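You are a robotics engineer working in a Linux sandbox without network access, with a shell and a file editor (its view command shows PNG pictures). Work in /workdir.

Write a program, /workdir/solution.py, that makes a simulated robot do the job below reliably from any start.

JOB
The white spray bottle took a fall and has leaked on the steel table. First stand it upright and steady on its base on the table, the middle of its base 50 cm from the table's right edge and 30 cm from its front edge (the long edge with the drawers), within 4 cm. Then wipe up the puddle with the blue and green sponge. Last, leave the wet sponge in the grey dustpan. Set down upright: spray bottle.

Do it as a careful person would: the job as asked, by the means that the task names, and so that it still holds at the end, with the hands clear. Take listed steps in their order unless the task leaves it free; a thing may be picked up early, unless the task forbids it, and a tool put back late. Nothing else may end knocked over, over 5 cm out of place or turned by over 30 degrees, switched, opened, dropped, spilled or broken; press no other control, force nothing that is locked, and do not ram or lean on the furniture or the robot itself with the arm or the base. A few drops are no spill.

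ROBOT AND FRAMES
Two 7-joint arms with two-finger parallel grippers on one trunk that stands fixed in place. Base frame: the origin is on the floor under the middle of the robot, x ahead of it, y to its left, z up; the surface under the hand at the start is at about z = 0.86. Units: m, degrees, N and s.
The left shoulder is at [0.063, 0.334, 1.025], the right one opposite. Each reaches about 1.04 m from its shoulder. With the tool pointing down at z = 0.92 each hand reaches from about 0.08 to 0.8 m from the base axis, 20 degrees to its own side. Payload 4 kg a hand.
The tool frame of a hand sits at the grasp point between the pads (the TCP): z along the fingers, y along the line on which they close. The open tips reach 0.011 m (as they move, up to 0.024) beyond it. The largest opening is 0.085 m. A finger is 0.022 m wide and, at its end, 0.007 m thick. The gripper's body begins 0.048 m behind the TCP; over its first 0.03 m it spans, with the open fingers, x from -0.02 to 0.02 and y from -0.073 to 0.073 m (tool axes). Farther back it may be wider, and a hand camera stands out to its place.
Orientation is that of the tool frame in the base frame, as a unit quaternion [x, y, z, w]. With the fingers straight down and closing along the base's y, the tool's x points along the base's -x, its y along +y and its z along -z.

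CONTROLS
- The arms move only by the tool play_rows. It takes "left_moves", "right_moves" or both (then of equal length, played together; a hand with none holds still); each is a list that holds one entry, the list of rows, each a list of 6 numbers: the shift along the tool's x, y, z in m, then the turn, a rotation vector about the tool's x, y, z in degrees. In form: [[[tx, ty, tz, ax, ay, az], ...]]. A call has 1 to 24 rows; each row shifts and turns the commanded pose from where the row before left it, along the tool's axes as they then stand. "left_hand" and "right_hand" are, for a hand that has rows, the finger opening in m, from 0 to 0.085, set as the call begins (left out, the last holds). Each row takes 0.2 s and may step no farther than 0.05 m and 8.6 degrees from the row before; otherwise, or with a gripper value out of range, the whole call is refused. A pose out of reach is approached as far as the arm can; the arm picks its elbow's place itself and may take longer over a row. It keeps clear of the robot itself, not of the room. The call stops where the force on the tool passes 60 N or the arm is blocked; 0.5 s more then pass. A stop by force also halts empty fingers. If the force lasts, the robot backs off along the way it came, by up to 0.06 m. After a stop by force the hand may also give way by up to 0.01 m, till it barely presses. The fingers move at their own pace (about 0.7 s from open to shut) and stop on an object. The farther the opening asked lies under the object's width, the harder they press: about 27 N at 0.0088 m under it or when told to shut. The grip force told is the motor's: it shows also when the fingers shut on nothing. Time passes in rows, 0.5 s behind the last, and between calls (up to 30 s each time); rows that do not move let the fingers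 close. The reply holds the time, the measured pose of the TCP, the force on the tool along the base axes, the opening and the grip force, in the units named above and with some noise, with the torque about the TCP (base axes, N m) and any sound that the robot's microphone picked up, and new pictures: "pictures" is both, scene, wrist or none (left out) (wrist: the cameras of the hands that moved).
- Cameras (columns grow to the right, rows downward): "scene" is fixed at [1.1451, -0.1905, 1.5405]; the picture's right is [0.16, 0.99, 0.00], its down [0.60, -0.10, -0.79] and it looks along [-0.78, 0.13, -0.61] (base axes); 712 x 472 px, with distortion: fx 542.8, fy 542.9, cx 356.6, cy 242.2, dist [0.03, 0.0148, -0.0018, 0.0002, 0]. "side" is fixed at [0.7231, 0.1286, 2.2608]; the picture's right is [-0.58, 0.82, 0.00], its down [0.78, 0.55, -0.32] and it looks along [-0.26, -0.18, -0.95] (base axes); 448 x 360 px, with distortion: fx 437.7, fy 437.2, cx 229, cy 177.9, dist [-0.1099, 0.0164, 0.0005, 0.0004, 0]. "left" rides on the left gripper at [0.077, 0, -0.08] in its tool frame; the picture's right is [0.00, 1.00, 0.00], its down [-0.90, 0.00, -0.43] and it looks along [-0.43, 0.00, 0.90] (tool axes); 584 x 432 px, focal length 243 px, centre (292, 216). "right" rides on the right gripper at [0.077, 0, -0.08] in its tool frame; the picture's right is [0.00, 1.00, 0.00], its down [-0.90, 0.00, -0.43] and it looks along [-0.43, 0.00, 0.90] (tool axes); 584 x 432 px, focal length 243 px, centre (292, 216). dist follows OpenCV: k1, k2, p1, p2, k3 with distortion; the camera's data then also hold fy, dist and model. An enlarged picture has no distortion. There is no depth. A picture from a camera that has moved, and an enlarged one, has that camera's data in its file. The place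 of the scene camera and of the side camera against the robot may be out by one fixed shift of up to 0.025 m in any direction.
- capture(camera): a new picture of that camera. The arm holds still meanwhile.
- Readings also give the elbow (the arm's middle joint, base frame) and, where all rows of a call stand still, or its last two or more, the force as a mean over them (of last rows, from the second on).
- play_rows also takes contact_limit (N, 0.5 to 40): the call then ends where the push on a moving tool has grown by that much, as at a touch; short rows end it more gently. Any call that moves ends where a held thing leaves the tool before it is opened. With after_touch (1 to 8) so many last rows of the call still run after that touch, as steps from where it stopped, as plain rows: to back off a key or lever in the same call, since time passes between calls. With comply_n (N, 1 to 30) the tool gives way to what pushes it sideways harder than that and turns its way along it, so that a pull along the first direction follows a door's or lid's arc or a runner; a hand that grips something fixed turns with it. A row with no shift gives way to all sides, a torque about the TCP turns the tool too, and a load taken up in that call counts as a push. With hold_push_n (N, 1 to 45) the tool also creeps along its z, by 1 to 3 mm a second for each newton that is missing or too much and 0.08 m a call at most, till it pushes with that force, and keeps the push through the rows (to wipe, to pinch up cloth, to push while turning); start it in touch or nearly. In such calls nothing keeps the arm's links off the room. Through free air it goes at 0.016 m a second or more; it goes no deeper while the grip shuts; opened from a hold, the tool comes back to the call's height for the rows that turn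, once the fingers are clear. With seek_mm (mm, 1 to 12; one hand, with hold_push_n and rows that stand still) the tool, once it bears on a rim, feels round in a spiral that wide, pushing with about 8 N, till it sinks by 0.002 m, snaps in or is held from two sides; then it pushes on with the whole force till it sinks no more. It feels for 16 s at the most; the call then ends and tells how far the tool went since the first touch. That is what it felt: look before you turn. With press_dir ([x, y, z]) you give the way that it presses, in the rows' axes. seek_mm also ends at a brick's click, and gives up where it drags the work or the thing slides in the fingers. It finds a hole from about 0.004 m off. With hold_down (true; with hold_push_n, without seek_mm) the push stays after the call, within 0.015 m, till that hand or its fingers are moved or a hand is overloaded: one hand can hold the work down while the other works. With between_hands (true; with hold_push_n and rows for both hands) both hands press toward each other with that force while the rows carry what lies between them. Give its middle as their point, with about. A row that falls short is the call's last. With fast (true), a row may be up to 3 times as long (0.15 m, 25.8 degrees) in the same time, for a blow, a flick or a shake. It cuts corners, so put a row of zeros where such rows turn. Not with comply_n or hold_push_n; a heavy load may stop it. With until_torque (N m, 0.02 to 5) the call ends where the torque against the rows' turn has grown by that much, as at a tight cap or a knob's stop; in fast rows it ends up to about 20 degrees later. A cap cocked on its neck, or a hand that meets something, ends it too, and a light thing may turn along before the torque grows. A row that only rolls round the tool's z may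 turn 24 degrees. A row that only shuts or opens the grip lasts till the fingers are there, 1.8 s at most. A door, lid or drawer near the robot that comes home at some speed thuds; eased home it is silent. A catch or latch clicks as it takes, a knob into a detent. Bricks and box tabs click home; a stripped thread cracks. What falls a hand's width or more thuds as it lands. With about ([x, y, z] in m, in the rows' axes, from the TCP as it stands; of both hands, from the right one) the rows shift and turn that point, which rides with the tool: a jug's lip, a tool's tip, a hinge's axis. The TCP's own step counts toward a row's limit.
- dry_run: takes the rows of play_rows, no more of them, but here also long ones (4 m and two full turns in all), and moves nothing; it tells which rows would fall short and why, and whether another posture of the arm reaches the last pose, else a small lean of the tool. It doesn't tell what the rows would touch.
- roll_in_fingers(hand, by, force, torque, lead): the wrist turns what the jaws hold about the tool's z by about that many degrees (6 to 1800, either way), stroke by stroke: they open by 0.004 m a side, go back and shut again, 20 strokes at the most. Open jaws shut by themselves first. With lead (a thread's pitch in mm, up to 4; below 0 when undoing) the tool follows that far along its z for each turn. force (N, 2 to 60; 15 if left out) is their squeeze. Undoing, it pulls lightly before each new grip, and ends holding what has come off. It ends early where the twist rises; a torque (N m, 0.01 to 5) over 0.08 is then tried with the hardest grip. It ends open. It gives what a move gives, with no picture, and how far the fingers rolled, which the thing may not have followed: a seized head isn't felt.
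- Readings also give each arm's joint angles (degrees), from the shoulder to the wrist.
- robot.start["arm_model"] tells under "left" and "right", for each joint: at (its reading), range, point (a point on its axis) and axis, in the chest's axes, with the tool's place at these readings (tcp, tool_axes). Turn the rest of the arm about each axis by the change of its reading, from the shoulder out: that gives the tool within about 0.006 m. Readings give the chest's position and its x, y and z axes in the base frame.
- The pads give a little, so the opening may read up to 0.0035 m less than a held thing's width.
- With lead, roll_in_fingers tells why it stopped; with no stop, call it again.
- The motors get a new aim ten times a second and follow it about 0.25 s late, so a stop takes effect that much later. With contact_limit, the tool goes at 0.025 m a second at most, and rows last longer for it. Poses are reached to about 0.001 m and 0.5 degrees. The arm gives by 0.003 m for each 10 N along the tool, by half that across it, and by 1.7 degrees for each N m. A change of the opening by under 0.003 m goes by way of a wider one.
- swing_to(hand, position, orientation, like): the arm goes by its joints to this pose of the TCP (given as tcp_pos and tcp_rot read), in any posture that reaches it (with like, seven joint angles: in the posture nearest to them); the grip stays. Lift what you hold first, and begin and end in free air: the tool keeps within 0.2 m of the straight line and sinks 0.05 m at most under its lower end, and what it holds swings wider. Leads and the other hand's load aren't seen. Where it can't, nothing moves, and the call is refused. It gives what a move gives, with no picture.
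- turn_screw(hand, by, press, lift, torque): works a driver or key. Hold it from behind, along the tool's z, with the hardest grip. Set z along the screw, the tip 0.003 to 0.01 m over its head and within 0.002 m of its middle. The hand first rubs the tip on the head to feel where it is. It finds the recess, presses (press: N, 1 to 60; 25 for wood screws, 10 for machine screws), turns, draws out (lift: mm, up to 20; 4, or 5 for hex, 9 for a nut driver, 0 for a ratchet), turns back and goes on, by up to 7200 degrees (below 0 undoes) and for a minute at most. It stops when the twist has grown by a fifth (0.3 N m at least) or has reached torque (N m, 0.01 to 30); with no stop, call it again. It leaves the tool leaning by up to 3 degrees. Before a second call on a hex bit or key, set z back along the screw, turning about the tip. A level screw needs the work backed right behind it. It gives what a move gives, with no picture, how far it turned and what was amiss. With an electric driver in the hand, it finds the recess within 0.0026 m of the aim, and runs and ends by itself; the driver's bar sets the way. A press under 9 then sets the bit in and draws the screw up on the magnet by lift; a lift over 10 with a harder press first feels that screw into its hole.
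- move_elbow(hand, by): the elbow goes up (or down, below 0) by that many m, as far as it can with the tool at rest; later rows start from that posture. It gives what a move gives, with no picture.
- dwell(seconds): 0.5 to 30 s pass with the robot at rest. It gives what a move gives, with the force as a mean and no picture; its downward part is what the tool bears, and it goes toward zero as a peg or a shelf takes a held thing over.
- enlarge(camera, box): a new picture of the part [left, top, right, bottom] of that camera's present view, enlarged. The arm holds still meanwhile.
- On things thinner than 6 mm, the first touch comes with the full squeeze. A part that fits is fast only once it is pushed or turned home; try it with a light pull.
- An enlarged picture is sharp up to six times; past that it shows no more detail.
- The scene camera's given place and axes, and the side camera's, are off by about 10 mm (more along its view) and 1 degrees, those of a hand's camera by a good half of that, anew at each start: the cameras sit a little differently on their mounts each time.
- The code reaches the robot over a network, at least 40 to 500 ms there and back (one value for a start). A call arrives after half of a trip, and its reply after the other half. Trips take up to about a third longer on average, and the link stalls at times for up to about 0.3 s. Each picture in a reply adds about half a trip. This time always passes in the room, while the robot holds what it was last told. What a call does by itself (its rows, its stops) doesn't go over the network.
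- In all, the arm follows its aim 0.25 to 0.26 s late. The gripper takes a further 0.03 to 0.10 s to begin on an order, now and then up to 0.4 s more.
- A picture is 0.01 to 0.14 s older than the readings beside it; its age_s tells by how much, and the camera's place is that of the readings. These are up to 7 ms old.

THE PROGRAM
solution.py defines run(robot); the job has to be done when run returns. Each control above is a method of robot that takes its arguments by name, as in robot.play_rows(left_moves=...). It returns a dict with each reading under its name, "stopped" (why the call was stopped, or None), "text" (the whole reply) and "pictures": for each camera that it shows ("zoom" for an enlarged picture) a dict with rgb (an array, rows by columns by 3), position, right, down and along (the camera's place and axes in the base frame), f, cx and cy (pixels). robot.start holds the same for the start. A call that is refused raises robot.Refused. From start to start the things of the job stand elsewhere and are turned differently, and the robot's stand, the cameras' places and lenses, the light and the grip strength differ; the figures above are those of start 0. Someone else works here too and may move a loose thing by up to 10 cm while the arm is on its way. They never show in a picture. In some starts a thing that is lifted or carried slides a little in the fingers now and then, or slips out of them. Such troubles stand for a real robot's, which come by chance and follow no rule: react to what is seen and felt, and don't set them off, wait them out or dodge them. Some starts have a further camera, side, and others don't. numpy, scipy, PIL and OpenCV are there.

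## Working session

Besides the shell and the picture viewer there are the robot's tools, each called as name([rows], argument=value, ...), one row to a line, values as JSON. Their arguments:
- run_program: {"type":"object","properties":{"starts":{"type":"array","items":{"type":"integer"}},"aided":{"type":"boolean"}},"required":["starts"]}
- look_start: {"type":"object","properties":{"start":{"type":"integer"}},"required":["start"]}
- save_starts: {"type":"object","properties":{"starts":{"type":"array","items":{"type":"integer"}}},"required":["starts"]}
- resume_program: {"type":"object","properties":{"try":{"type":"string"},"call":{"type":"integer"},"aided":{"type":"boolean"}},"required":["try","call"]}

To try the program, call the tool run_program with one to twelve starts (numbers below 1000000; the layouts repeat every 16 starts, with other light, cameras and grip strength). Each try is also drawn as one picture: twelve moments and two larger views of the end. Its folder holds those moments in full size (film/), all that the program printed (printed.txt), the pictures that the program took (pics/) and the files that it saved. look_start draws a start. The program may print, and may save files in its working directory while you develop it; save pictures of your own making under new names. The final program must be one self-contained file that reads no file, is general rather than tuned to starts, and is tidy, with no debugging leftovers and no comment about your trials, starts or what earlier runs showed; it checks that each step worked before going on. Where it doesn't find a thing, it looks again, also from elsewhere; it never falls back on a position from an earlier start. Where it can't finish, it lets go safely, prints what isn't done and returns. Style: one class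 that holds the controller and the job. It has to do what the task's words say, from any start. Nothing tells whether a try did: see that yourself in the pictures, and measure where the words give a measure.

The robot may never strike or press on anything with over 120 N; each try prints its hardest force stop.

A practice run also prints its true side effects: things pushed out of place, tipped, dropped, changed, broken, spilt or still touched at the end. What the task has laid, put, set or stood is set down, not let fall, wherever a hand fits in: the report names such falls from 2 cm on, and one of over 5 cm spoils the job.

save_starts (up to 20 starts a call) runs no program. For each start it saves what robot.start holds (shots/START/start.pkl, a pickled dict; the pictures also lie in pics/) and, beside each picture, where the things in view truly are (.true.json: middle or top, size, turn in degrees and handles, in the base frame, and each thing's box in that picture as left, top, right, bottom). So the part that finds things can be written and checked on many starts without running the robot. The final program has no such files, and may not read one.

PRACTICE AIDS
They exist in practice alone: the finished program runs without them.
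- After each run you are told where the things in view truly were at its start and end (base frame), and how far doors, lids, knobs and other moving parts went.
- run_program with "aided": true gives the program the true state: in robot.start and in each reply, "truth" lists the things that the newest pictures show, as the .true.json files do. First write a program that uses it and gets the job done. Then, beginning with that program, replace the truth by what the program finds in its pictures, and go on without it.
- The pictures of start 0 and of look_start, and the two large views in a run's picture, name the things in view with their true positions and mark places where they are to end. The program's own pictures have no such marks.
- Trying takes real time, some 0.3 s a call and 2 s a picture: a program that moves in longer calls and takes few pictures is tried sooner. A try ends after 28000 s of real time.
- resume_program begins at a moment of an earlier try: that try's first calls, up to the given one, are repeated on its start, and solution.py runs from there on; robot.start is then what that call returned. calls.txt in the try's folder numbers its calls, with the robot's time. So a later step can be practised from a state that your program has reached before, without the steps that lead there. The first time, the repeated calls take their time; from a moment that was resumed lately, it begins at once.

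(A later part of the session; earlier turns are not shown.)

```bash
cd /workdir; cat dev/v_job.py; cat dev/v_dev.py
```

```text
# ---------------------------------------------------------------- the controller and the job

HANDS = ("left", "right")
CAMERA_PLACE = np.array([0.077, 0.0, -0.08])
CAMERA_TILT = 25.5
GOAL_FROM_FRONT, GOAL_FROM_RIGHT = 0.30, 0.50
NECK_GAP = 0.046
CARRY_PITCH = 68.0
TRAVEL_Z = TABLE_Z + 0.13
OVER_BOTTLE_Z = TABLE_Z + 0.33
WIPE_PUSH = 5.0
ATTEMPTS = 6


def pose_at(point, z, yaw, pitch=0.0):
    return np.array([point[0], point[1], z, yaw, pitch], float)


def level_distance(a, b):
    return float(np.hypot(a[0] - b[0], a[1] - b[1]))


class Job:
    """Drives the two arms through the job. A RuntimeError means that it can't go on."""

    def __init__(self, robot):
        self.robot = robot
        self.readings = dict(robot.start)
        chest = np.array(robot.start["chest position"])
        self.shoulder = {hand: chest + robot.start["arm_model"][hand]["point"][1] for hand in HANDS}
        self.yaw = dict.fromkeys(HANDS, 0.0)
        self.shift = {hand: np.zeros(3) for hand in HANDS}
        self.corner = self.goal = self.puddle = self.bottle = self.sponge = self.pan = None
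        self.held = dict.fromkeys(HANDS)
        self.to_do = ["stand the spray bottle on its spot", "wipe up the puddle",
                      "leave the sponge in the dustpan"]

    # ------------------------------------------------------------ moving

    def frame(self, hand):
        return (np.array(self.readings[hand + "_tcp_pos"]),
                Rotation.from_quat(self.readings[hand + "_tcp_rot"]).as_matrix())

    def pose(self, hand):
        """The measured pose, its yaw counted on from where the wrist was last."""
        position, axes = self.frame(hand)
        yaw = wrap(np.degrees(np.arctan2(-axes[0, 1], axes[1, 1])), self.yaw[hand] - 180)
        return pose_at(position, position[2], yaw, np.degrees(np.arctan2(axes[2, 0], -axes[2, 2])))

    def gap(self, hand):
        return self.readings[hand + "_finger_gap"]

    def play(self, hand, rows, gap=None, **options):
        """Plays rows; True if nothing stopped them."""
        if gap is not None:
            options[hand + "_hand"] = gap
        reply = self.robot.play_rows(**{hand + "_moves": [rows]}, **options)
        self.readings.update(reply)
        self.yaw[hand] = self.pose(hand)[3]
        return not reply["stopped"]

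    def move(self, hand, *poses, speed=0.2, spin=36.0, eased=True, **options):
        """Moves through poses at up to speed (m/s) and spin (degrees/s); True if not stopped."""
        path = np.array([self.pose(hand), *poses])
        legs = np.diff(path, axis=0)
        cost = np.maximum(np.linalg.norm(legs[:, :3], axis=1) / speed,
                          np.linalg.norm(legs[:, 3:], axis=1) / spin) / 0.2 + 1e-6
        marks = np.concatenate([[0.0], np.cumsum(cost)])
        needed = marks[-1] * (1.5 if eased else 1.0) + 1
        calls = int(np.ceil(needed / 24))
        share = np.linspace(0, 1, int(np.ceil(needed / calls)) + 1)[1:]
        if eased:
            share = share * share * (3 - 2 * share)
        for call in range(calls):
            position, axes = self.frame(hand)
            rows = []
            for mark in (call + share) * marks[-1] / calls:
                *place, yaw, pitch = (np.interp(mark, marks, column) for column in path.T)
                shift = axes.T @ (place - position)
                shift *= min(1.0, 0.049 / max(np.linalg.norm(shift), 1e-9))
                turn = Rotation.from_matrix(axes.T @ tool_axes(yaw, pitch)).as_rotvec(degrees=True)
                turn *= min(1.0, 8.5 / max(np.linalg.norm(turn), 1e-9))
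                rows.append([*shift.tolist(), *turn.tolist()])
                position = position + axes @ shift
                axes = axes @ Rotation.from_rotvec(turn, degrees=True).as_matrix()
            if not self.play(hand, rows, **options):
                return False
        return True

    def is_at(self, hand, pose, within=0.006):
        error = self.pose(hand) - pose
        return np.linalg.norm(error[:3]) < within and np.linalg.norm(error[3:]) < 4

    def set_gap(self, hand, gap):
        return self.play(hand, [[0.0] * 6] * 3, gap=gap)

    def touch_down(self, hand, pose, force):
        """Moves gently toward a pose; True if the hand met something on the way."""
        return not self.move(hand, pose, speed=0.02, eased=False, contact_limit=force)

    def wrist_yaw(self, hand, point, yaw):
        """The same direction as yaw, counted so that the last joint can turn to it there."""
        reach = point[:2] - self.shoulder[hand][:2]
        return wrap(yaw, np.degrees(np.arctan2(reach[1], reach[0])) - 22)

    def travel(self, hand, pose, **options):
        """Goes to a pose above the clutter, and over the bottle where that stands in the way."""
        start = self.pose(hand)
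        height = TRAVEL_Z
        if self.bottle is not None and self.bottle["rest"] == "standing":
            way = np.linspace(start, pose, 30)
            near = np.linalg.norm(way[:, :2] - self.bottle["place"][:2], axis=1) < 0.16
            if (near & (way[:, 2] < OVER_BOTTLE_Z)).any():
                height = OVER_BOTTLE_Z
        via = [pose_at(end, height, *end[3:]) for end in (start, pose) if end[2] < height - 0.005]
        return self.move(hand, *via, pose, **options)

    def park(self, hand):
        side = np.sign(self.shoulder[hand][1])
        self.travel(hand, pose_at((0.36, 0.32 * side), TABLE_Z + 0.32, 10.0), gap=OPEN)

    def let_go(self, hand, gap):
        """Opens the fingers and draws them back, level if they point sideways, else upward."""
        self.set_gap(hand, gap)
        self.held[hand] = None
        pose = self.pose(hand)
        back = heading(pose[3]) if pose[4] > 45 else -self.frame(hand)[1][:, 2]
        pose[:3] += 0.12 * back
        self.move(hand, pose, speed=0.08)

    # ------------------------------------------------------------ looking

    def look(self, camera):
        """A new view, with what the camera's own gripper covers marked as hidden."""
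        picture = self.robot.capture(camera=camera)["pictures"][camera]
        if camera not in HANDS:
            return make_view(picture)
        position, axes = self.frame(camera)
        view = make_view(picture, axes @ self.shift[camera])
        bodies = gripper_blocks(self.gap(camera))
        if self.held[camera] == "sponge":
            bodies.append(block((-0.052, 0.052), (-0.036, 0.036), (-0.005, 0.042)))
        for body in bodies:
            hide(view, body @ axes.T + position)
        return view

    def look_past_bottle(self, camera):
        view = self.look(camera)
        if self.bottle is not None and camera in HANDS:
            axes, origin = place_model(BOTTLE, self.bottle["rest"],
                                       (*self.bottle["place"][:2], self.bottle["yaw"]))
            hide(view, block((-0.06, 0.065), (-0.035, 0.035), (0, 0.275)) @ axes.T + origin)
        return view

    def on_table(self, point):
        """Whether a point lies over the part of the table that the arms work on."""
        if self.corner is None:
            return 0.1 < point[0] < 0.95 and abs(point[1]) < 0.65
        offset = np.array([point[0], point[1], TABLE_Z]) - self.corner["place"]
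        deep, along, _ = offset @ turn_z(self.corner["yaw"])
        return -0.12 < deep < 0.7 and -0.06 < along < 1.15

    def go_to_see(self, hand, point, yaw=10.0, pitch=0.0, height=0.36):
        """Brings the hand's camera to this height, with the point clear of the fingers."""
        lead = height * np.tan(np.radians(CAMERA_TILT - pitch - 8))
        camera = np.array([point[0], point[1], TABLE_Z + height]) - lead * heading(yaw)
        place = camera - tool_axes(yaw, pitch) @ CAMERA_PLACE
        place[0] = np.clip(place[0], 0.27, 0.66)
        self.travel(hand, pose_at(place, place[2], yaw, pitch))

    def search(self, hand, finder, name, hint=None):
        """Finds a thing with a hand's camera: from where it is, near the hint, then all over."""
        look = self.look if finder is find_bottle else self.look_past_bottle

        def places():
            if hint is not None:
                yield hint
            rough = finder([self.look("scene")], self.on_table)
            if rough is not None:
                yield rough["place"]
            side = np.sign(self.shoulder[hand][1])
            for x, y in itertools.product((0.4, 0.62), (0.3, 0.1, -0.1)):
                yield np.array([x, side * y])

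        for point in places():
            for yaw, pitch, height in ((10, -10, 0.36), (50, -25, 0.42)):
                self.go_to_see(hand, point, yaw, pitch, height)
                fit = finder([look(hand)], self.on_table)
                if fit is not None:
                    return fit
        raise RuntimeError(f"the {name} is nowhere to be seen")

    def survey(self):
        """Checks both hand cameras against their fingers; finds the bottle's spot and the puddle."""
        for hand, y in (("right", -0.25), ("left", 0.16)):
            shots = []
            for pose in (None, pose_at((0.42, y), TABLE_Z + 0.29, 5, 10),
                         pose_at((0.40, y), TABLE_Z + 0.27, 20, -5)):
                if pose is not None:
                    self.move(hand, pose, gap=OPEN)
                if self.gap(hand) > OPEN - 0.002:
                    shots.append((self.look(hand), *self.frame(hand)))
                if hand == "right" and pose is None:
                    self.move("left", pose_at((0.38, 0.16), TABLE_Z + 0.31, 0))
            self.shift[hand], contrast = camera_shift(shots)
            if contrast < 0.15:
                raise RuntimeError(f"the {hand} camera doesn't show its fingers")
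        for x, y, pitch in ((0.42, -0.25, 10), (0.47, -0.33, 8), (0.36, -0.2, 15)):
            self.move("right", pose_at((x, y), TABLE_Z + 0.29, 5, pitch))
            views = [self.look("right")]
            self.corner = find_corner(views)
            if self.corner and self.on_table(views[0]["position"] - (0.13, 0.08, 0)):
                break
        if self.corner is None:
            raise RuntimeError("the table's edges can't be made out")
        self.goal = (self.corner["place"]
                     + turn_z(self.corner["yaw"]) @ (GOAL_FROM_FRONT, GOAL_FROM_RIGHT, 0))
        self.puddle = find_puddle(views + [self.look("left")], (0.55, 0), 0.55, self.on_table)
        self.park("right")

    # ------------------------------------------------------------ the bottle

    def stand_bottle(self):
        self.bottle = find_bottle([self.look("left")], self.on_table)
        for _ in range(ATTEMPTS):
            if self.bottle is None:
                self.bottle = self.search("left", find_bottle, "spray bottle")
            hand = "left" if self.bottle["place"][1] > -0.1 else "right"
            if self.bottle["rest"] == "standing":
                if self.face_bottle(hand):
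                    if level_distance(self.bottle["place"], self.goal) < 0.018:
                        self.leave_bottle(hand)
                        return
                    if self.grip_standing_bottle(hand):
                        self.set_bottle_down(hand)
            elif self.grip_lying_bottle(hand) and self.raise_bottle(hand):
                self.set_bottle_down(hand)
            if self.held[hand]:
                self.let_go(hand, NECK_GAP)
                self.bottle = find_bottle([self.look(hand)], self.on_table)
        raise RuntimeError("the spray bottle won't stand on its spot")

    def holds_neck(self, hand):
        return 0.02 < self.gap(hand) < 0.04

    def bottle_has_stayed(self, hand):
        """Whether the bottle, seen from close by, is still where the hand was aimed."""
        seed = (self.bottle["rest"], *self.bottle["place"][:2], self.bottle["yaw"])
        fit = fit_model(BOTTLE, [self.look(hand)], [seed])[0]
        return fit["match"][GREEN] > 0.2 and level_distance(fit["place"], seed[1:]) < 0.007

    def grip_lying_bottle(self, hand):
        for _ in range(4):
            neck = self.bottle["place"]
            yaw = self.wrist_yaw(hand, neck, self.bottle["yaw"])
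            self.travel(hand, pose_at(neck, TRAVEL_Z, yaw), gap=OPEN)
            self.bottle = find_bottle([self.look(hand)], self.on_table)
            if self.bottle is None or self.bottle["rest"] == "standing":
                return False
            turned = wrap(self.bottle["yaw"] - yaw, -180)
            if level_distance(self.bottle["place"], neck) < 0.012 and abs(turned) < 6:
                break
        else:
            return False
        grip = pose_at(self.bottle["place"], TABLE_Z + BOTTLE_HALF_THICK, yaw + turned)
        self.move(hand, grip + (0, 0, 0.055, 0, 0), speed=0.1, gap=NECK_GAP)
        self.held[hand] = "bottle"
        if not (self.bottle_has_stayed(hand) and not self.touch_down(hand, grip, 6)
                and self.is_at(hand, grip) and self.bottle_has_stayed(hand)):
            return False
        return self.set_gap(hand, 0.0) and self.holds_neck(hand)

    def carry_yaw(self, hand):
        return 105.0 if hand == "left" else 255.0

    def raise_bottle(self, hand):
        """Rears the bottle up on the edge of its base, which bears half of its weight.

        The neck swivels between the pads. Lifting it straight up first draws the base clear of
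        what lies behind it; the neck then circles the base till the hand comes from its own side.
        """
        start = self.pose(hand)

        def neck_from_edge(rise, yaw):
            c, s, _ = heading(rise)
            return ((BOTTLE_HALF_THICK * s - GRIP_HEIGHT * c) * heading(yaw)
                    + (GRIP_HEIGHT * s + BOTTLE_HALF_THICK * c) * UP)

        def pitch_at(rise):
            return np.interp(rise, (0, 15, 45, 90), (0, 0, 18, CARRY_PITCH))

        lift = [pose_at(start, TABLE_Z + neck_from_edge(rise, 0)[2], start[3], pitch_at(rise))
                for rise in (15, 30, 45)]
        if not (self.move(hand, *lift, speed=0.06) and self.holds_neck(hand)):
            return False
        edge = lift[-1][:3] - neck_from_edge(45, start[3])
        middle = edge + 0.02 * heading(start[3])
        arc = []
        for share in np.linspace(0, 1, 13)[1:]:
            yaw = start[3] + (self.carry_yaw(hand) - start[3]) * min(1.0, 1.3 * share)
            rise = 45 + 45 * share ** 1.5
            neck = middle - 0.02 * heading(yaw) + neck_from_edge(rise, yaw) + 0.002 * share * UP
            arc.append(pose_at(neck, neck[2], yaw, pitch_at(rise)))
        return self.move(hand, *arc, speed=0.07, spin=25) and self.holds_neck(hand)

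    def set_bottle_down(self, hand):
        """Carries the hanging bottle low over the table to its spot and stands it there."""
        start = self.pose(hand)
        low = TABLE_Z + GRIP_HEIGHT + 0.018
        over = pose_at(self.goal, low, *start[3:])
        if not (self.move(hand, pose_at(start, low, *start[3:]), speed=0.04)
                and self.move(hand, over, speed=0.08) and self.holds_neck(hand)):
            return
        if self.touch_down(hand, over - (0, 0, 0.04, 0, 0), 5) and self.holds_neck(hand):
            self.move(hand, self.pose(hand) - (0, 0, 0.0005, 0, 0))

    def facing_pose(self, hand):
        """The grip on the standing bottle's neck, from the flat side that suits this arm."""
        usual = self.carry_yaw(hand) + (15 if hand == "left" else -15)
        yaw = np.clip(wrap(self.bottle["yaw"], usual - 90, 180), usual - 45, usual + 45)
        return pose_at(self.bottle["place"], TABLE_Z + GRIP_HEIGHT, yaw, CARRY_PITCH)

    def face_bottle(self, hand):
        """Measures the standing bottle from the side; True if it is there, before the fingers."""
        for _ in range(3):
            pose = self.facing_pose(hand)
            pose[:3] += 0.17 * heading(pose[3])
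            if self.is_at(hand, pose, 0.09) or self.pose(hand)[4] > 45:
                self.move(hand, pose, speed=0.12, gap=OPEN)
            else:
                self.travel(hand, pose, gap=OPEN)
            last, self.bottle = self.bottle, find_bottle([self.look(hand)], self.on_table)
            if self.bottle is None or self.bottle["rest"] != "standing":
                return False
            if level_distance(self.bottle["place"], last["place"]) < 0.015:
                return True
        return False

    def grip_standing_bottle(self, hand):
        grip = self.facing_pose(hand)
        self.move(hand, grip + (*0.06 * heading(grip[3]), 0, 0), speed=0.1, gap=NECK_GAP)
        self.held[hand] = "bottle"
        if not (self.bottle_has_stayed(hand) and not self.touch_down(hand, grip, 2.5)
                and self.is_at(hand, grip) and self.bottle_has_stayed(hand)):
            return False
        return self.set_gap(hand, 0.0) and self.holds_neck(hand)

    def leave_bottle(self, hand):
        pose = self.pose(hand)
        away = self.bottle["place"] + 0.24 * heading(pose[3])
        self.move(hand, pose_at(away, TABLE_Z + 0.3, pose[3], 35))
        self.park(hand)

    # ------------------------------------------------------------ the sponge

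    def holds_sponge(self):
        return self.held["right"] == "sponge" and self.readings["right_gripper_force"] > 2.5

    def sponge_grip(self):
        """The pose that takes the sponge across its narrow side, the camera away from the bottle."""
        place = self.sponge["place"]
        yaws = [self.wrist_yaw("right", place, self.sponge["yaw"] + flip) for flip in (0, 180)]

        def awkwardness(yaw):
            room = level_distance(place - 0.09 * heading(yaw), self.bottle["place"])
            return abs(yaw - 60) + 1000 * (room < 0.12)

        top = SPONGE_SIZE[1 if self.sponge["rest"] == "on edge" else 2]
        return pose_at(place, TABLE_Z + top - 0.004, min(yaws, key=awkwardness))

    def take_sponge(self):
        """Ends with the sponge in the right hand, taking it up again if it has slipped out."""
        for _ in range(ATTEMPTS):
            if self.holds_sponge():
                return
            if self.held["right"]:
                self.let_go("right", OPEN)
            self.sponge = (find_sponge([self.look_past_bottle("right")], self.on_table)
                           or self.search("right", find_sponge, "sponge",
                                          self.sponge and self.sponge["place"]))
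            self.grip_sponge()
        if not self.holds_sponge():
            raise RuntimeError("the sponge won't stay in the fingers")

    def grip_sponge(self):
        grip = self.sponge_grip()
        self.travel("right", pose_at(grip, TRAVEL_Z, grip[3]), gap=OPEN)
        for height in (0.05, 0.0):
            found = find_sponge([self.look_past_bottle("right")], self.on_table)
            if found is None:
                return
            self.sponge, turned = found, wrap(found["yaw"] - grip[3], -90, 180)
            if level_distance(found["place"], grip) > 0.012 or abs(turned) > 8:
                return
            grip = pose_at(found["place"], grip[2], grip[3] + turned)
            if height:
                self.move("right", grip + (0, 0, height, 0, 0), speed=0.1)
        if not self.touch_down("right", grip, 4) and self.is_at("right", grip):
            width = SPONGE_SIZE[2 if self.sponge["rest"] == "on edge" else 1]
            self.set_gap("right", 0.6 * width)
            self.held["right"] = "sponge"
        self.move("right", self.pose("right") + (0, 0, 0.03, 0, 0), speed=0.08)

    # ------------------------------------------------------------ the puddle

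    def find_puddle_again(self):
        for x, y in itertools.product((0.38, 0.58), (-0.15, 0.05, -0.33, 0.25)):
            hand, views = "right" if y < 0 else "left", []
            for pitch in (5, -25):
                self.go_to_see(hand, (x, y), pitch=pitch, height=0.41)
                views.append(self.look_past_bottle(hand))
            self.park(hand)
            self.puddle = find_puddle(views, (x, y), 0.3, self.on_table)
            if self.puddle is not None:
                return
        raise RuntimeError("the puddle is nowhere to be seen")

    def wipe_puddle(self):
        if self.puddle is None:
            self.find_puddle_again()
        wet = self.puddle
        for _ in range(ATTEMPTS):
            self.take_sponge()
            if self.wipe(wet):
                wet = self.wet_points()
                if len(wet) < 25:
                    return
        raise RuntimeError("the table stays wet")

    def wipe(self, wet):
        """Draws the sponge to and fro over the wet points, twice; True if it got through."""
        yaw = self.corner["yaw"] + 12
        local = wet @ turn_z(yaw)
        low, high = local.min(0), local.max(0)
        inset = min(0.02, (high[0] - low[0]) / 2)
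        lanes = np.linspace(low[0] + inset, high[0] - inset,
                            int(np.ceil((high[0] - low[0] - 2 * inset) / 0.03)) + 1)
        ends = [low[1] - 0.025, high[1] + 0.025]
        path = []
        for lane in (*lanes, *lanes[::-1]):
            path += [turn_z(yaw) @ (lane, end, 0) for end in ends]
            ends.reverse()
        over = pose_at(path[0], TABLE_Z + 0.06, yaw)
        start = self.pose("right")
        if not (self.travel("right", over) if start[2] > TRAVEL_Z else
                self.move("right", pose_at(start, TABLE_Z + 0.115, start[3]),
                          pose_at(over, TABLE_Z + 0.115, yaw), over)):
            return False
        if not (self.touch_down("right", pose_at(over, TABLE_Z + 0.02, yaw), 3)
                and self.holds_sponge()):
            return False
        for point in path[1:]:
            if not (self.move("right", pose_at(point, self.pose("right")[2], yaw), speed=0.05,
                              eased=False, hold_push_n=WIPE_PUSH) and self.holds_sponge()):
                break
        else:
            point = None
        self.move("right", self.pose("right") + (0, 0, 0.03, 0, 0), speed=0.08)
        return point is None

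    def wet_points(self):
        """The points of the table, where the puddle was, that still show its colour."""
        middle = self.puddle.mean(0)
        grid = level_grid(middle, 0.13, 0.002, TABLE_Z)
        stains = []
        for yaw, lead in ((12, 0.01), (60, 0.02)):
            self.travel("right", pose_at(middle + (0.06 + lead) * heading(yaw), TABLE_Z + 0.15, yaw))
            stain, seen = stain_map(self.look_past_bottle("right"), grid)
            stains.append(np.where(seen, ndimage.gaussian_filter(stain, 1.5), np.inf))
        stain = np.min(stains, 0)
        near = np.linalg.norm(grid - middle, axis=2) < np.ptp(self.puddle, axis=0).max() / 2 + 0.05
        return grid[near & np.isfinite(stain) & (stain > 0.05)]

    # ------------------------------------------------------------ the dustpan

    def in_pan(self, point, margin):
        deep, across, _ = (point - self.pan["place"]) @ turn_z(self.pan["yaw"])
        return PAN_BACK + margin < deep < PAN_LIP - margin and abs(across) < PAN_HALF_WIDTH - margin

    def stow_sponge(self):
        for _ in range(ATTEMPTS):
            self.take_sponge()
            self.pan = self.search("right", find_pan, "dustpan", self.pan and self.pan["place"])
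            if self.lay_sponge_in_pan() and self.sponge_is_in_pan():
                return
        raise RuntimeError("the sponge won't stay in the dustpan")

    def lay_sponge_in_pan(self):
        place = self.pan["place"]
        yaw = wrap(self.pan["yaw"] + 90, -25, 180)
        over = pose_at(place, TRAVEL_Z, self.wrist_yaw("right", place, yaw))
        if not (self.travel("right", over) and self.holds_sponge()):
            return False
        found = find_pan([self.look_past_bottle("right")], self.on_table)
        if found is None or level_distance(found["place"], place) > 0.025:
            return False
        self.move("right", pose_at(over, TABLE_Z + 0.11, over[3]), speed=0.1)
        touched = self.touch_down("right", pose_at(over, TABLE_Z + 0.02, over[3]), 2)
        if not (touched and self.holds_sponge()):
            return False
        top = SPONGE_SIZE[1 if self.sponge["rest"] == "on edge" else 2]
        if self.pose("right")[2] > TABLE_Z + top + 0.025:
            self.move("right", over, speed=0.08)
            return False
        self.let_go("right", 0.075)
        return True

    def sponge_is_in_pan(self):
        self.pan = self.search("right", find_pan, "dustpan", self.pan["place"])
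        self.sponge = find_sponge([self.look_past_bottle("right")], self.on_table)
        return self.sponge is not None and self.in_pan(self.sponge["place"], 0.035)

    # ------------------------------------------------------------ the whole job

    def run(self):
        try:
            self.survey()
            for step in (self.stand_bottle, self.wipe_puddle, self.stow_sponge):
                step()
                self.to_do.pop(0)
        except (RuntimeError, self.robot.Refused) as trouble:
            print(f"Stopped because {trouble}. Not done: {'; '.join(self.to_do)}.")
        for hand in HANDS:
            self.park(hand)


def run(robot):
    Job(robot).run()


import pickle, time, traceback, functools
np.set_printoptions(precision=3, suppress=True, linewidth=200)
LOG = open("log.txt", "w")
def say(*a):
    print(*a, file=LOG, flush=True)
def short(v):
    if isinstance(v, dict) and "place" in v:
        m = v.get("match")
        return f"<{v.get('rest','')} {v['place'][:2]} {v['yaw']:.1f} sc {v['score']:.2f} {({k: round(float(x),2) for k,x in m.items()} if m else v.get('marks',''))}>"
    if isinstance(v, np.ndarray) and v.size > 8:
        return f"pts{len(v)} {v.mean(0)} {np.ptp(v,axis=0)}"
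    return str(v)[:150]
class Spy:
    def __init__(s, robot):
        s.r, s.start, s.Refused, s.shots, s.truth, s.job = robot, robot.start, robot.Refused, [], {}, None
    def note(s, r):
        for th in r.get("truth") or []:
            s.truth.setdefault(th["name"], {}).update(th)
    def play_rows(s, **k):
        r = s.r.play_rows(**k); h = "left" if "left_moves" in k else "right"
        p = Rotation.from_quat(r[h+"_tcp_rot"]).as_matrix()
        extra = [l for l in r["text"].split("\n") if not l.startswith(("left","right","chest","clock","stopped"))]
        say(f"    {r['clock']:.1f} {h[0]} n{len(k[h+'_moves'][0])} {np.array(r[h+'_tcp_pos'])} y{np.degrees(np.arctan2(-p[0,1],p[1,1])):.0f} p{np.degrees(np.arctan2(p[2,0],-p[2,2])):.0f} F{r[h+'_wrist_force']} T{r[h+'_wrist_torque']} g{r[h+'_finger_gap']:.3f}/{r[h+'_gripper_force']} j{[int(x) for x in r[h+'_joint angles']]}",
            ("STOP " + r["stopped"][:130]) if r["stopped"] else "", " | ".join(extra)[:200])
        return r
    def dwell(s, **k):
        return s.r.dwell(**k)
    def capture(s, camera):
        r = s.r.capture(camera=camera); s.note(r)
        p = dict(r["pictures"][camera]); p["rgb"] = cv2.imencode(".png", p["rgb"])[1]
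        j = s.job
        s.shots.append(dict(camera=camera, picture=p, readings={k: v for k, v in j.readings.items() if k.startswith(("left","right","clock"))}, shift=dict(j.shift), held=dict(j.held), bottle=j.bottle, truth=r.get("truth"), stack=[f.name for f in traceback.extract_stack()[-6:-1]]))
        t = {th["name"]: th for th in r.get("truth") or []}
        say(f"    shot {len(s.shots)-1} {camera}", *[f"{n}:{t[n].get('top', t[n].get('centre'))} y{t[n].get('yaw')} t{t[n].get('tilt')}" for n in ("spray bottle", "sponge", "dustpan") if n in t])
        return r
def traced(f):
    @functools.wraps(f)
    def g(*a, **k):
        method = a and isinstance(a[0], Job)
        if method: say(">", f.__name__)
        t = time.process_time(); r = f(*a, **k)
        if not method or r is not None: say("  =", f.__name__, short(r), "" if method else f"{time.process_time()-t:.2f}s")
        return r
    return g
for _n in ("find_bottle", "find_sponge", "find_pan", "find_corner", "find_puddle", "camera_shift"):
    globals()[_n] = traced(globals()[_n])
for _n, _f in list(vars(Job).items()):
    if callable(_f) and _n not in "__init__ frame pose gap play move is_at set_gap touch_down wrist_yaw travel look look_past_bottle on_table holds_neck holds_sponge carry_yaw facing_pose sponge_grip in_pan go_to_see run clear_of bottle_box".split():
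        setattr(Job, _n, traced(_f))
def run(robot):
    spy = Spy(robot); job = spy.job = Job(spy)
    try:
        job.run()
        print("goal", job.goal, "bottle", short(job.bottle)[:50], "todo", job.to_do)
    finally:
        pickle.dump(spy.shots, open("shots.pkl", "wb"))
```

```bash
cd /workdir; cut -c1-260 runs/007_start0/log.txt
```

```text
> survey
    shot 0 right spray bottle:[0.37, 0.132, 0.888] y-75.0 t91 sponge:[0.349, -0.273, 0.876] yNone tNone dustpan:[0.563, -0.335, 0.865] y88.0 tNone
    2.5 l n7 [0.379 0.16  1.171] y-0 p-0 F[0.1, -0.3, 0.9] T[0.02, 0.02, 0.02] g0.085/0.0 j[24, 6, -4, 76, 0, 96, 151]  
    5.5 r n7 [ 0.419 -0.249  1.15 ] y5 p10 F[-0.3, -0.1, 0.2] T[0.01, 0.04, 0.01] g0.085/0.2 j[16, 14, 7, 71, -2, 104, 175]  
    shot 1 right spray bottle:[0.37, 0.132, 0.888] y-75.0 t91 sponge:[0.349, -0.273, 0.876] yNone tNone dustpan:[0.562, -0.373, 0.892] y88.0 t0
    8.2 r n6 [ 0.4   -0.251  1.131] y20 p-5 F[-0.1, 0.2, -0.1] T[0.0, 0.01, 0.0] g0.085/0.1 j[-56, 10, -80, 88, 11, 84, 175]  
    shot 2 right spray bottle:[0.37, 0.132, 0.888] y-75.0 t91 sponge:[0.349, -0.273, 0.876] yNone tNone dustpan:[0.562, -0.373, 0.892] y88.0 t0
  = camera_shift (array([-0.002, -0.006, -0.004]), np.float32(0.34317937)) 0.97s
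    shot 3 left spray bottle:[0.37, 0.132, 0.888] y-75.0 t91 sponge:[0.349, -0.273, 0.876] yNone tNone dustpan:[0.562, -0.373, 0.892] y88.0 t0
    11.4 l n4 [0.42  0.161 1.149] y5 p10 F[0.3, -0.8, -0.5] T[-0.03, 0.02, -0.02] g0.085/0.1 j[20, 18, -1, 66, -4, 104, 152]  
    shot 4 left spray bottle:[0.37, 0.132, 0.888] y-75.0 t91 sponge:[0.349, -0.273, 0.876] yNone tNone dustpan:[0.562, -0.373, 0.892] y88.0 t0
    13.6 l n6 [0.4  0.16 1.13] y20 p-5 F[-1.0, -0.1, -0.7] T[-0.05, -0.04, 0.02] g0.085/0.1 j[27, 6, -2, 84, 4, 85, 130]  
    shot 5 left spray bottle:[0.37, 0.132, 0.888] y-75.0 t91 sponge:[0.349, -0.273, 0.876] yNone tNone dustpan:[0.562, -0.373, 0.892] y88.0 t0
  = camera_shift (array([ 0.005, -0.001,  0.002]), np.float32(0.37586108)) 1.10s
    17.0 r n6 [ 0.42  -0.25   1.151] y5 p10 F[0.5, -0.3, 0.3] T[0.01, 0.01, 0.02] g0.085/0.0 j[-26, 26, -65, 69, 19, 107, 150]  
    shot 6 right spray bottle:[0.37, 0.132, 0.888] y-75.0 t91 sponge:[0.349, -0.273, 0.876] yNone tNone dustpan:[0.562, -0.373, 0.892] y88.0 t0
  = find_corner < [ 0.212 -0.498] 0.0 sc 185.77 > 0.17s
    shot 7 left spray bottle:[0.37, 0.132, 0.888] y-75.0 t91 sponge:[0.349, -0.273, 0.876] yNone tNone dustpan:[0.562, -0.373, 0.892] y88.0 t0
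  = find_puddle None 0.06s
> park
    19.7 r n5 [ 0.361 -0.319  1.179] y10 p-0 F[-0.2, -0.7, -0.1] T[-0.01, 0.0, 0.04] g0.085/0.0 j[-79, 11, -96, 82, 11, 98, 175]  
> stand_bottle
    shot 8 left spray bottle:[0.37, 0.132, 0.888] y-75.0 t91 sponge:[0.349, -0.273, 0.876] yNone tNone dustpan:[0.562, -0.373, 0.892] y88.0 t0
  = find_bottle <lying [0.32  0.116] 14.6 sc 1540.76 {1: -0.0, 2: 0.77, 4: 0.62, 6: -0.01}> 0.16s
> grip_lying_bottle
    22.6 l n8 [0.319 0.115 0.99 ] y15 p-0 F[-0.5, 0.0, -0.4] T[0.01, 0.02, -0.03] g0.085/0.0 j[32, 8, -8, 108, 1, 63, 124]  
    shot 9 left spray bottle:[0.37, 0.132, 0.888] y-75.0 t91 sponge:[0.349, -0.273, 0.876] yNone tNone dustpan:[0.562, -0.373, 0.892] y88.0 t0
  = find_bottle <lying [0.319 0.115] 15.0 sc 2513.42 {1: -0.0, 2: 0.73, 4: 0.69, 6: -0.01}> 0.25s
    24.8 l n5 [0.32  0.115 0.943] y15 p0 F[-0.4, -0.7, 0.1] T[-0.03, 0.0, -0.01] g0.046/0.0 j[34, 11, -5, 114, 1, 54, 124]  
> bottle_has_stayed
    shot 10 left spray bottle:[0.37, 0.132, 0.888] y-75.0 t91 sponge:[0.349, -0.273, 0.876] yNone tNone dustpan:[0.562, -0.373, 0.892] y88.0 t0
  = bottle_has_stayed True 
    28.9 l n15 [0.319 0.114 0.888] y15 p-0 F[-0.4, -0.3, -0.4] T[0.0, 0.01, 0.05] g0.046/0.0 j[34, 17, -6, 119, 2, 43, 122]  
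> bottle_has_stayed
    shot 11 left spray bottle:[0.37, 0.132, 0.888] y-75.0 t91 sponge:[0.349, -0.273, 0.876] yNone tNone dustpan:[0.562, -0.373, 0.892] y88.0 t0
  = bottle_has_stayed True 
    30.8 l n3 [0.319 0.115 0.888] y15 p-0 F[0.0, -0.5, -0.1] T[-0.02, -0.03, -0.01] g0.031/26.7 j[34, 17, -6, 119, 2, 43, 122]  
  = grip_lying_bottle True 
> raise_bottle
    34.9 l n17 [0.319 0.114 1.013] y15 p18 F[0.9, -0.8, -8.1] T[-0.13, 0.5, 0.0] g0.031/27.0 j[23, 15, -6, 97, -11, 80, 138]  
    39.2 l n18 [0.415 0.062 1.039] y69 p33 F[-1.1, 0.0, -6.8] T[-0.32, 0.12, -0.02] g0.031/27.1 j[16, 19, 3, 94, -35, 74, 109]  
    43.5 l n18 [0.446 0.157 1.05 ] y105 p68 F[-0.9, 0.0, -7.2] T[-0.03, -0.07, 0.05] g0.030/26.4 j[-11, 20, 9, 124, -74, 77, 143]  
  = raise_bottle True 
> set_bottle_down
    45.2 l n5 [0.447 0.157 1.067] y105 p68 F[-0.3, 0.3, -7.6] T[0.02, 0.01, -0.02] g0.030/26.6 j[-11, 18, 9, 122, -74, 78, 140]  
    49.3 l n17 [0.511 0.002 1.066] y105 p68 F[0.2, 1.0, -8.5] T[0.02, -0.01, 0.0] g0.030/26.4 j[9, 23, 1, 113, -90, 59, 132]  
    51.5 l n11 [0.511 0.002 1.05 ] y105 p68 F[-0.3, -0.3, -4.5] T[-0.03, -0.04, -0.02] g0.030/27.2 j[8, 25, 1, 114, -92, 59, 136] STOP stopped in row 7 (left hand): the force on the tool changed by as much as was asked; the commanded pose now lies on the row's
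    52.5 l n2 [0.511 0.002 1.05 ] y105 p68 F[-0.1, -1.5, -4.6] T[-0.06, -0.02, -0.01] g0.030/27.0 j[8, 25, 1, 114, -92, 59, 135]  
> let_go
    54.0 l n3 [0.511 0.002 1.05 ] y105 p68 F[-0.1, 0.4, 0.0] T[0.02, 0.01, 0.01] g0.046/0.2 j[8, 25, 1, 114, -92, 59, 135]  
    57.4 l n13 [0.48  0.118 1.049] y105 p68 F[-0.5, -0.2, 0.7] T[0.01, -0.02, 0.01] g0.046/0.1 j[-5, 22, 7, 120, -80, 73, 140]  
    shot 12 left spray bottle:[0.508, -0.004, 0.995] y14.0 t0 sponge:[0.349, -0.273, 0.876] yNone tNone dustpan:[0.562, -0.373, 0.892] y88.0 t0
  = find_bottle <standing [ 0.511 -0.005] 103.2 sc 3138.67 {1: -0.01, 2: 0.76, 4: 0.51, 6: -0.01}> 0.16s
> face_bottle
    59.4 l n4 [0.474 0.161 1.048] y103 p68 F[1.1, 0.6, -0.1] T[-0.01, 0.01, 0.02] g0.085/0.1 j[-10, 23, 9, 118, -74, 79, 141]  
    shot 13 left spray bottle:[0.508, -0.004, 0.995] y14.0 t0 sponge:[0.349, -0.273, 0.876] yNone tNone dustpan:[0.562, -0.373, 0.892] y88.0 t0
  = find_bottle <standing [ 0.512 -0.004] 101.9 sc 2400.27 {1: -0.0, 2: 0.73, 4: 0.56, 6: -0.01}> 0.14s
  = face_bottle True 
> leave_bottle
    62.1 l n8 [0.456 0.229 1.161] y103 p35 F[0.1, -0.4, 0.3] T[0.0, -0.02, 0.02] g0.085/0.0 j[-1, 6, 12, 88, -36, 85, 93]  
> park
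    67.3 l n22 [0.359 0.32  1.182] y10 p0 F[-0.6, 0.1, 0.5] T[-0.02, 0.01, 0.0] g0.085/0.1 j[1, -1, 0, 83, 0, 98, 167]  
> wipe_puddle
> find_puddle_again
    69.6 r n8 [ 0.359 -0.154  1.184] y10 p5 F[0.1, 0.1, 0.2] T[-0.03, -0.02, 0.04] g0.085/0.1 j[-19, 20, -74, 70, 17, 106, 140]  
    shot 14 right spray bottle:[0.508, -0.004, 0.995] y14.0 t0 sponge:[0.349, -0.273, 0.876] yNone tNone dustpan:[0.562, -0.373, 0.892] y88.0 t0
    73.1 r n8 [ 0.27  -0.197  1.23 ] y10 p-25 F[-0.6, 0.4, 0.4] T[-0.02, -0.02, -0.01] g0.085/0.1 j[-8, -27, -22, 93, -8, 87, 174]  
    shot 15 right spray bottle:[0.508, -0.004, 0.995] y14.0 t0 sponge:[0.349, -0.273, 0.876] yNone tNone dustpan:[0.563, -0.335, 0.865] y88.0 tNone
> park
    76.3 r n8 [ 0.36  -0.32   1.181] y10 p0 F[-0.5, -0.2, 0.4] T[-0.02, 0.0, -0.02] g0.085/0.0 j[85, -11, 68, 84, 10, 99, 175]  
  = find_puddle pts1442 [ 0.344 -0.154  0.86 ] [0.08  0.102 0.   ] 0.01s
> take_sponge
    shot 16 right spray bottle:[0.508, -0.004, 0.995] y14.0 t0 sponge:[0.349, -0.273, 0.876] yNone tNone dustpan:[0.562, -0.373, 0.892] y88.0 t0
  = find_sponge <flat [ 0.348 -0.274] 171.5 sc 2267.34 {2: 0.95, 3: -0.77, 6: -0.05}> 0.02s
> grip_sponge
    79.2 r n9 [ 0.349 -0.275  0.989] y-9 p-0 F[-0.2, -0.6, -0.2] T[0.04, 0.05, 0.0] g0.085/0.1 j[109, -12, 88, 117, 14, 63, 144]  
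    shot 17 right spray bottle:[0.508, -0.004, 0.995] y14.0 t0 sponge:[0.349, -0.273, 0.876] yNone tNone dustpan:[0.562, -0.373, 0.892] y88.0 t0
  = find_sponge <flat [ 0.348 -0.273] 170.0 sc 8043.40 {2: 0.98, 3: 0.73, 6: -0.13}> 0.02s
    81.5 r n5 [ 0.347 -0.274  0.938] y-10 p0 F[1.0, -0.2, 0.8] T[-0.01, -0.05, 0.02] g0.085/0.0 j[124, -16, 103, 123, 20, 54, 137]  
    shot 18 right spray bottle:[0.508, -0.004, 0.995] y14.0 t0 sponge:[0.349, -0.273, 0.876] yNone tNone dustpan:[0.562, -0.373, 0.892] y88.0 t0
  = find_sponge <flat [ 0.348 -0.272] 170.0 sc 13029.00 {2: 0.98, 3: 0.78, 6: -0.23}> 0.02s
    85.4 r n14 [ 0.348 -0.271  0.889] y-10 p0 F[-0.8, 0.0, -0.1] T[-0.02, -0.04, 0.03] g0.085/0.0 j[136, -22, 114, 128, 29, 45, 128]  
    87.3 r n3 [ 0.349 -0.271  0.891] y-10 p0 F[-0.4, -0.7, 6.4] T[0.01, 0.03, 0.0] g0.040/10.2 j[135, -22, 113, 128, 28, 46, 128]  
    88.8 r n4 [ 0.349 -0.271  0.92 ] y-10 p0 F[-0.1, 0.2, 0.3] T[0.0, -0.01, 0.04] g0.039/7.7 j[129, -18, 108, 125, 22, 50, 134]  
> wipe
    91.5 r n10 [ 0.338 -0.236  0.919] y12 p0 F[-0.2, -0.1, 0.3] T[0.02, -0.01, 0.0] g0.039/6.9 j[135, -20, 104, 125, 25, 52, 145]  
    93.9 r n11 [ 0.339 -0.234  0.896] y12 p-0 F[-0.6, -0.3, 2.9] T[-0.01, 0.01, -0.01] g0.039/8.3 j[140, -23, 109, 127, 30, 48, 140] STOP stopped in row 8 (right hand): the force on the tool changed by as much as was asked; the commanded pose now lies on the r
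    98.0 r n17 [ 0.305 -0.085  0.893] y12 p-0 F[1.1, -3.0, 4.1] T[-0.07, -0.04, -0.03] g0.040/8.7 j[176, -29, 116, 119, 34, 52, 112]  
    99.3 r n3 [ 0.322 -0.078  0.892] y12 p0 F[-2.6, -2.6, 4.6] T[-0.03, 0.07, -0.03] g0.040/9.0 j[175, -33, 114, 116, 37, 54, 112]  
    103.4 r n17 [ 0.359 -0.23   0.891] y12 p-0 F[-1.6, 3.8, 5.3] T[0.11, 0.04, -0.02] g0.040/8.8 j[140, -32, 103, 125, 40, 53, 129]  
    104.7 r n3 [ 0.373 -0.23   0.891] y12 p0 F[-3.6, -0.6, 6.1] T[0.01, 0.07, 0.0] g0.040/8.6 j[142, -34, 104, 122, 41, 55, 130]  
    108.8 r n17 [ 0.344 -0.077  0.891] y12 p0 F[1.8, -3.2, 7.1] T[-0.15, -0.02, -0.04] g0.040/8.8 j[173, -38, 111, 113, 42, 59, 108]  
    109.9 r n2 [ 0.342 -0.075  0.892] y12 p-0 F[1.2, -1.9, 6.0] T[-0.08, -0.06, 0.03] g0.040/9.5 j[173, -38, 110, 114, 42, 58, 108]  
    114.0 r n17 [ 0.374 -0.225  0.891] y12 p-0 F[-1.0, 4.6, 4.6] T[0.04, 0.04, -0.02] g0.040/8.3 j[141, -39, 99, 122, 45, 59, 125]  
    115.3 r n3 [ 0.357 -0.233  0.891] y12 p0 F[2.4, 2.4, 5.0] T[0.04, -0.04, -0.01] g0.040/8.9 j[139, -37, 97, 125, 45, 58, 124]  
    119.4 r n17 [ 0.323 -0.082  0.891] y12 p0 F[1.7, -3.1, 5.2] T[-0.09, -0.06, 0.0] g0.040/8.9 j[172, -39, 106, 116, 44, 60, 103]  
    120.7 r n3 [ 0.308 -0.081  0.892] y12 p-0 F[2.7, 0.1, 4.7] T[-0.02, -0.07, 0.01] g0.040/8.9 j[171, -37, 104, 119, 44, 58, 101]  
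    124.8 r n17 [ 0.338 -0.234  0.892] y12 p0 F[-2.0, 3.6, 5.3] T[0.07, 0.0, 0.02] g0.040/9.0 j[137, -40, 91, 128, 47, 60, 118]  
    126.3 r n4 [ 0.337 -0.237  0.921] y12 p0 F[-0.2, -0.4, -0.5] T[0.01, 0.03, -0.01] g0.039/7.4 j[133, -38, 85, 125, 43, 65, 121]  
  = wipe True 
> wet_points
    128.8 r n9 [ 0.413 -0.138  1.009] y12 p0 F[-0.1, -0.2, 0.4] T[-0.04, 0.01, 0.0] g0.039/7.1 j[155, -37, 94, 97, 38, 81, 125]  
    shot 19 right spray bottle:[0.508, -0.004, 0.995] y14.0 t0 sponge:[0.414, -0.138, 0.987] yNone tNone dustpan:[0.562, -0.373, 0.892] y88.0 t0
    132.4 r n13 [ 0.398 -0.113  1.19 ] y36 p0 F[-0.3, 0.5, -0.5] T[-0.01, -0.01, -0.03] g0.039/7.4 j[164, -33, 85, 66, 36, 112, 150]  
    135.7 r n13 [ 0.384 -0.084  1.01 ] y60 p-0 F[-0.3, 0.4, -0.3] T[0.0, 0.02, 0.03] g0.039/7.0 j[165, -46, 84, 96, 46, 89, 156]  
    shot 20 right spray bottle:[0.508, -0.004, 0.995] y14.0 t0 sponge:[0.385, -0.082, 0.989] yNone tNone dustpan:[0.562, -0.373, 0.892] y88.0 t0
  = wet_points [] 
> stow_sponge
> take_sponge
> search
    shot 21 scene spray bottle:[0.508, -0.004, 0.995] y14.0 t0 sponge:[0.385, -0.082, 0.989] yNone tNone dustpan:[0.562, -0.373, 0.892] y88.0 t0
  = find_pan < [ 0.588 -0.333] 86.5 sc 1.79 [ 1.     0.5    0.377  0.288  0.245 -0.177 -0.445]> 0.32s
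    141.5 r n20 [ 0.494 -0.35   1.154] y10 p-10 F[-0.6, 0.3, -0.1] T[-0.02, 0.01, -0.02] g0.039/7.1 j[123, -39, 73, 78, 45, 100, 153]  
    shot 22 right spray bottle:[0.508, -0.004, 0.995] y14.0 t0 sponge:[0.5, -0.349, 1.133] yNone tNone dustpan:[0.562, -0.373, 0.892] y88.0 t0
  = find_pan None 0.29s
    144.2 r n10 [ 0.447 -0.459  1.2  ] y32 p-19 F[-0.1, 0.0, -0.4] T[-0.01, 0.06, -0.02] g0.039/7.9 j[112, -55, 43, 75, 57, 117, 175]  
    shot 23 right spray bottle:[0.508, -0.004, 0.995] y14.0 t0 sponge:[0.455, -0.454, 1.181] yNone tNone dustpan:[0.562, -0.373, 0.892] y88.0 t0
  = find_pan None 0.27s
    147.3 r n9 [ 0.303 -0.316  1.155] y10 p-10 F[0.1, 0.1, -0.1] T[0.01, -0.02, -0.04] g0.039/7.6 j[98, -38, 37, 101, 31, 101, 133]  
    shot 24 right spray bottle:[0.508, -0.004, 0.995] y14.0 t0 sponge:[0.309, -0.315, 1.134] yNone tNone dustpan:[0.562, -0.373, 0.892] y88.0 t0
  = find_pan None 0.24s
    150.1 r n10 [ 0.278 -0.457  1.214] y38 p-21 F[-0.4, 0.4, 0.0] T[0.02, 0.01, 0.02] g0.039/7.8 j[87, -55, 26, 88, 36, 117, 175]  
    shot 25 right spray bottle:[0.508, -0.004, 0.995] y14.0 t0 sponge:[0.286, -0.451, 1.195] yNone tNone dustpan:[0.563, -0.335, 0.865] y88.0 tNone
  = find_pan None 0.31s
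    154.3 r n14 [ 0.303 -0.116  1.153] y10 p-10 F[0.5, -0.1, 0.3] T[0.03, 0.0, 0.02] g0.039/7.2 j[89, -7, 36, 93, 10, 85, 137]  
    shot 26 right spray bottle:[0.508, -0.004, 0.995] y14.0 t0 sponge:[0.309, -0.115, 1.133] yNone tNone dustpan:[0.562, -0.373, 0.892] y88.0 t0
  = find_pan None 0.31s
    157.7 r n10 [ 0.271 -0.315  1.24 ] y50 p-25 F[0.2, -0.7, -0.9] T[0.02, -0.02, 0.01] g0.039/6.7 j[94, -46, 22, 92, 27, 105, 168]  
    shot 27 right spray bottle:[0.508, -0.004, 0.995] y14.0 t0 sponge:[0.277, -0.306, 1.222] yNone tNone dustpan:[0.563, -0.335, 0.865] y88.0 tNone
  = find_pan None 0.21s
    162.3 r n17 [0.305 0.084 1.154] y10 p-10 F[-0.6, -0.5, -0.9] T[0.01, 0.0, -0.04] g0.039/7.0 j[88, 20, 38, 65, -5, 90, 137]  
    shot 28 right spray bottle:[0.508, -0.004, 0.995] y14.0 t0 sponge:[0.31, 0.085, 1.135] yNone tNone dustpan:[0.563, -0.335, 0.865] y88.0 tNone
  = find_pan < [ 0.568 -0.335] 87.5 sc 1.73 [ 1.     0.5    0.28   0.     0.139 -0.131 -0.06 ]> 0.25s
  = search < [ 0.568 -0.335] 87.5 sc 1.73 [ 1.     0.5    0.28   0.     0.139 -0.131 -0.06 ]> 
> lay_sponge_in_pan
    166.6 r n15 [ 0.478 -0.197  1.192] y2 p-3 F[0.2, 0.2, -0.5] T[0.02, -0.01, 0.0] g0.039/7.8 j[47, 18, 46, 62, -13, 101, 175]  
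    170.3 r n15 [ 0.567 -0.335  0.988] y-3 p0 F[0.9, -0.3, -0.4] T[0.0, 0.03, -0.01] g0.039/7.3 j[-9, 30, -14, 77, 7, 73, 172]  
    shot 29 right spray bottle:[0.508, -0.004, 0.995] y14.0 t0 sponge:[0.569, -0.336, 0.967] yNone tNone dustpan:[0.562, -0.373, 0.892] y88.0 t0
  = find_pan < [ 0.566 -0.331] 88.5 sc 1.82 [ 0.833  0.5    0.4    0.283  0.215 -0.149 -0.257]> 0.25s
    172.2 r n3 [ 0.568 -0.335  0.971] y-3 p-0 F[-0.1, 0.7, -0.5] T[-0.02, -0.02, 0.04] g0.039/7.6 j[-9, 31, -14, 79, 8, 70, 171]  
    177.0 r n24 [ 0.57  -0.335  0.901] y-3 p0 F[0.7, 1.1, 0.6] T[0.02, -0.02, 0.04] g0.040/8.3 j[-13, 37, -21, 85, 14, 61, 166] STOP stopped in row 21 (right hand): the force on the tool changed by as much as was asked; the commanded pose now lies on the row's
> let_go
    178.7 r n3 [ 0.57  -0.335  0.901] y-3 p0 F[0.3, 0.0, 0.1] T[-0.04, 0.04, 0.01] g0.075/0.0 j[-13, 37, -21, 85, 14, 61, 166]  
    182.0 r n13 [ 0.57  -0.335  1.021] y-3 p0 F[-0.2, -0.2, 0.7] T[0.02, -0.01, -0.05] g0.075/0.1 j[-14, 31, -24, 72, 12, 79, 168]  
  = lay_sponge_in_pan True 
> sponge_is_in_pan
> search
    184.3 r n8 [ 0.472 -0.351  1.154] y10 p-10 F[-0.6, 0.5, 0.5] T[0.02, 0.0, -0.01] g0.075/0.1 j[-59, 18, -76, 79, 19, 85, 175]  
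    shot 30 right spray bottle:[0.508, -0.004, 0.995] y14.0 t0 sponge:[0.571, -0.335, 0.88] yNone tNone dustpan:[0.562, -0.373, 0.892] y88.0 t0
  = find_pan < [ 0.562 -0.332] 87.0 sc 2.01 [ 0.994  0.5    0.391  0.292  0.196 -0.158 -0.204]> 0.33s
  = search < [ 0.562 -0.332] 87.0 sc 2.01 [ 0.994  0.5    0.391  0.292  0.196 -0.158 -0.204]> 
    shot 31 right spray bottle:[0.508, -0.004, 0.995] y14.0 t0 sponge:[0.571, -0.335, 0.88] yNone tNone dustpan:[0.562, -0.373, 0.892] y88.0 t0
  = find_sponge <flat [ 0.572 -0.335] -3.2 sc 2007.68 {2: 0.89, 3: 0.6, 6: -0.01}> 0.02s
  = sponge_is_in_pan True 
> park
    186.5 l n2 [0.36 0.32 1.18] y10 p0 F[0.5, 0.1, -0.2] T[-0.01, 0.08, 0.05] g0.085/0.0 j[1, -1, 0, 83, 0, 98, 168]  
> park
    188.4 r n6 [ 0.359 -0.321  1.178] y10 p-0 F[-0.6, -0.4, 1.2] T[0.01, -0.02, 0.0] g0.085/0.0 j[-73, 19, -103, 82, 19, 101, 163]  
```

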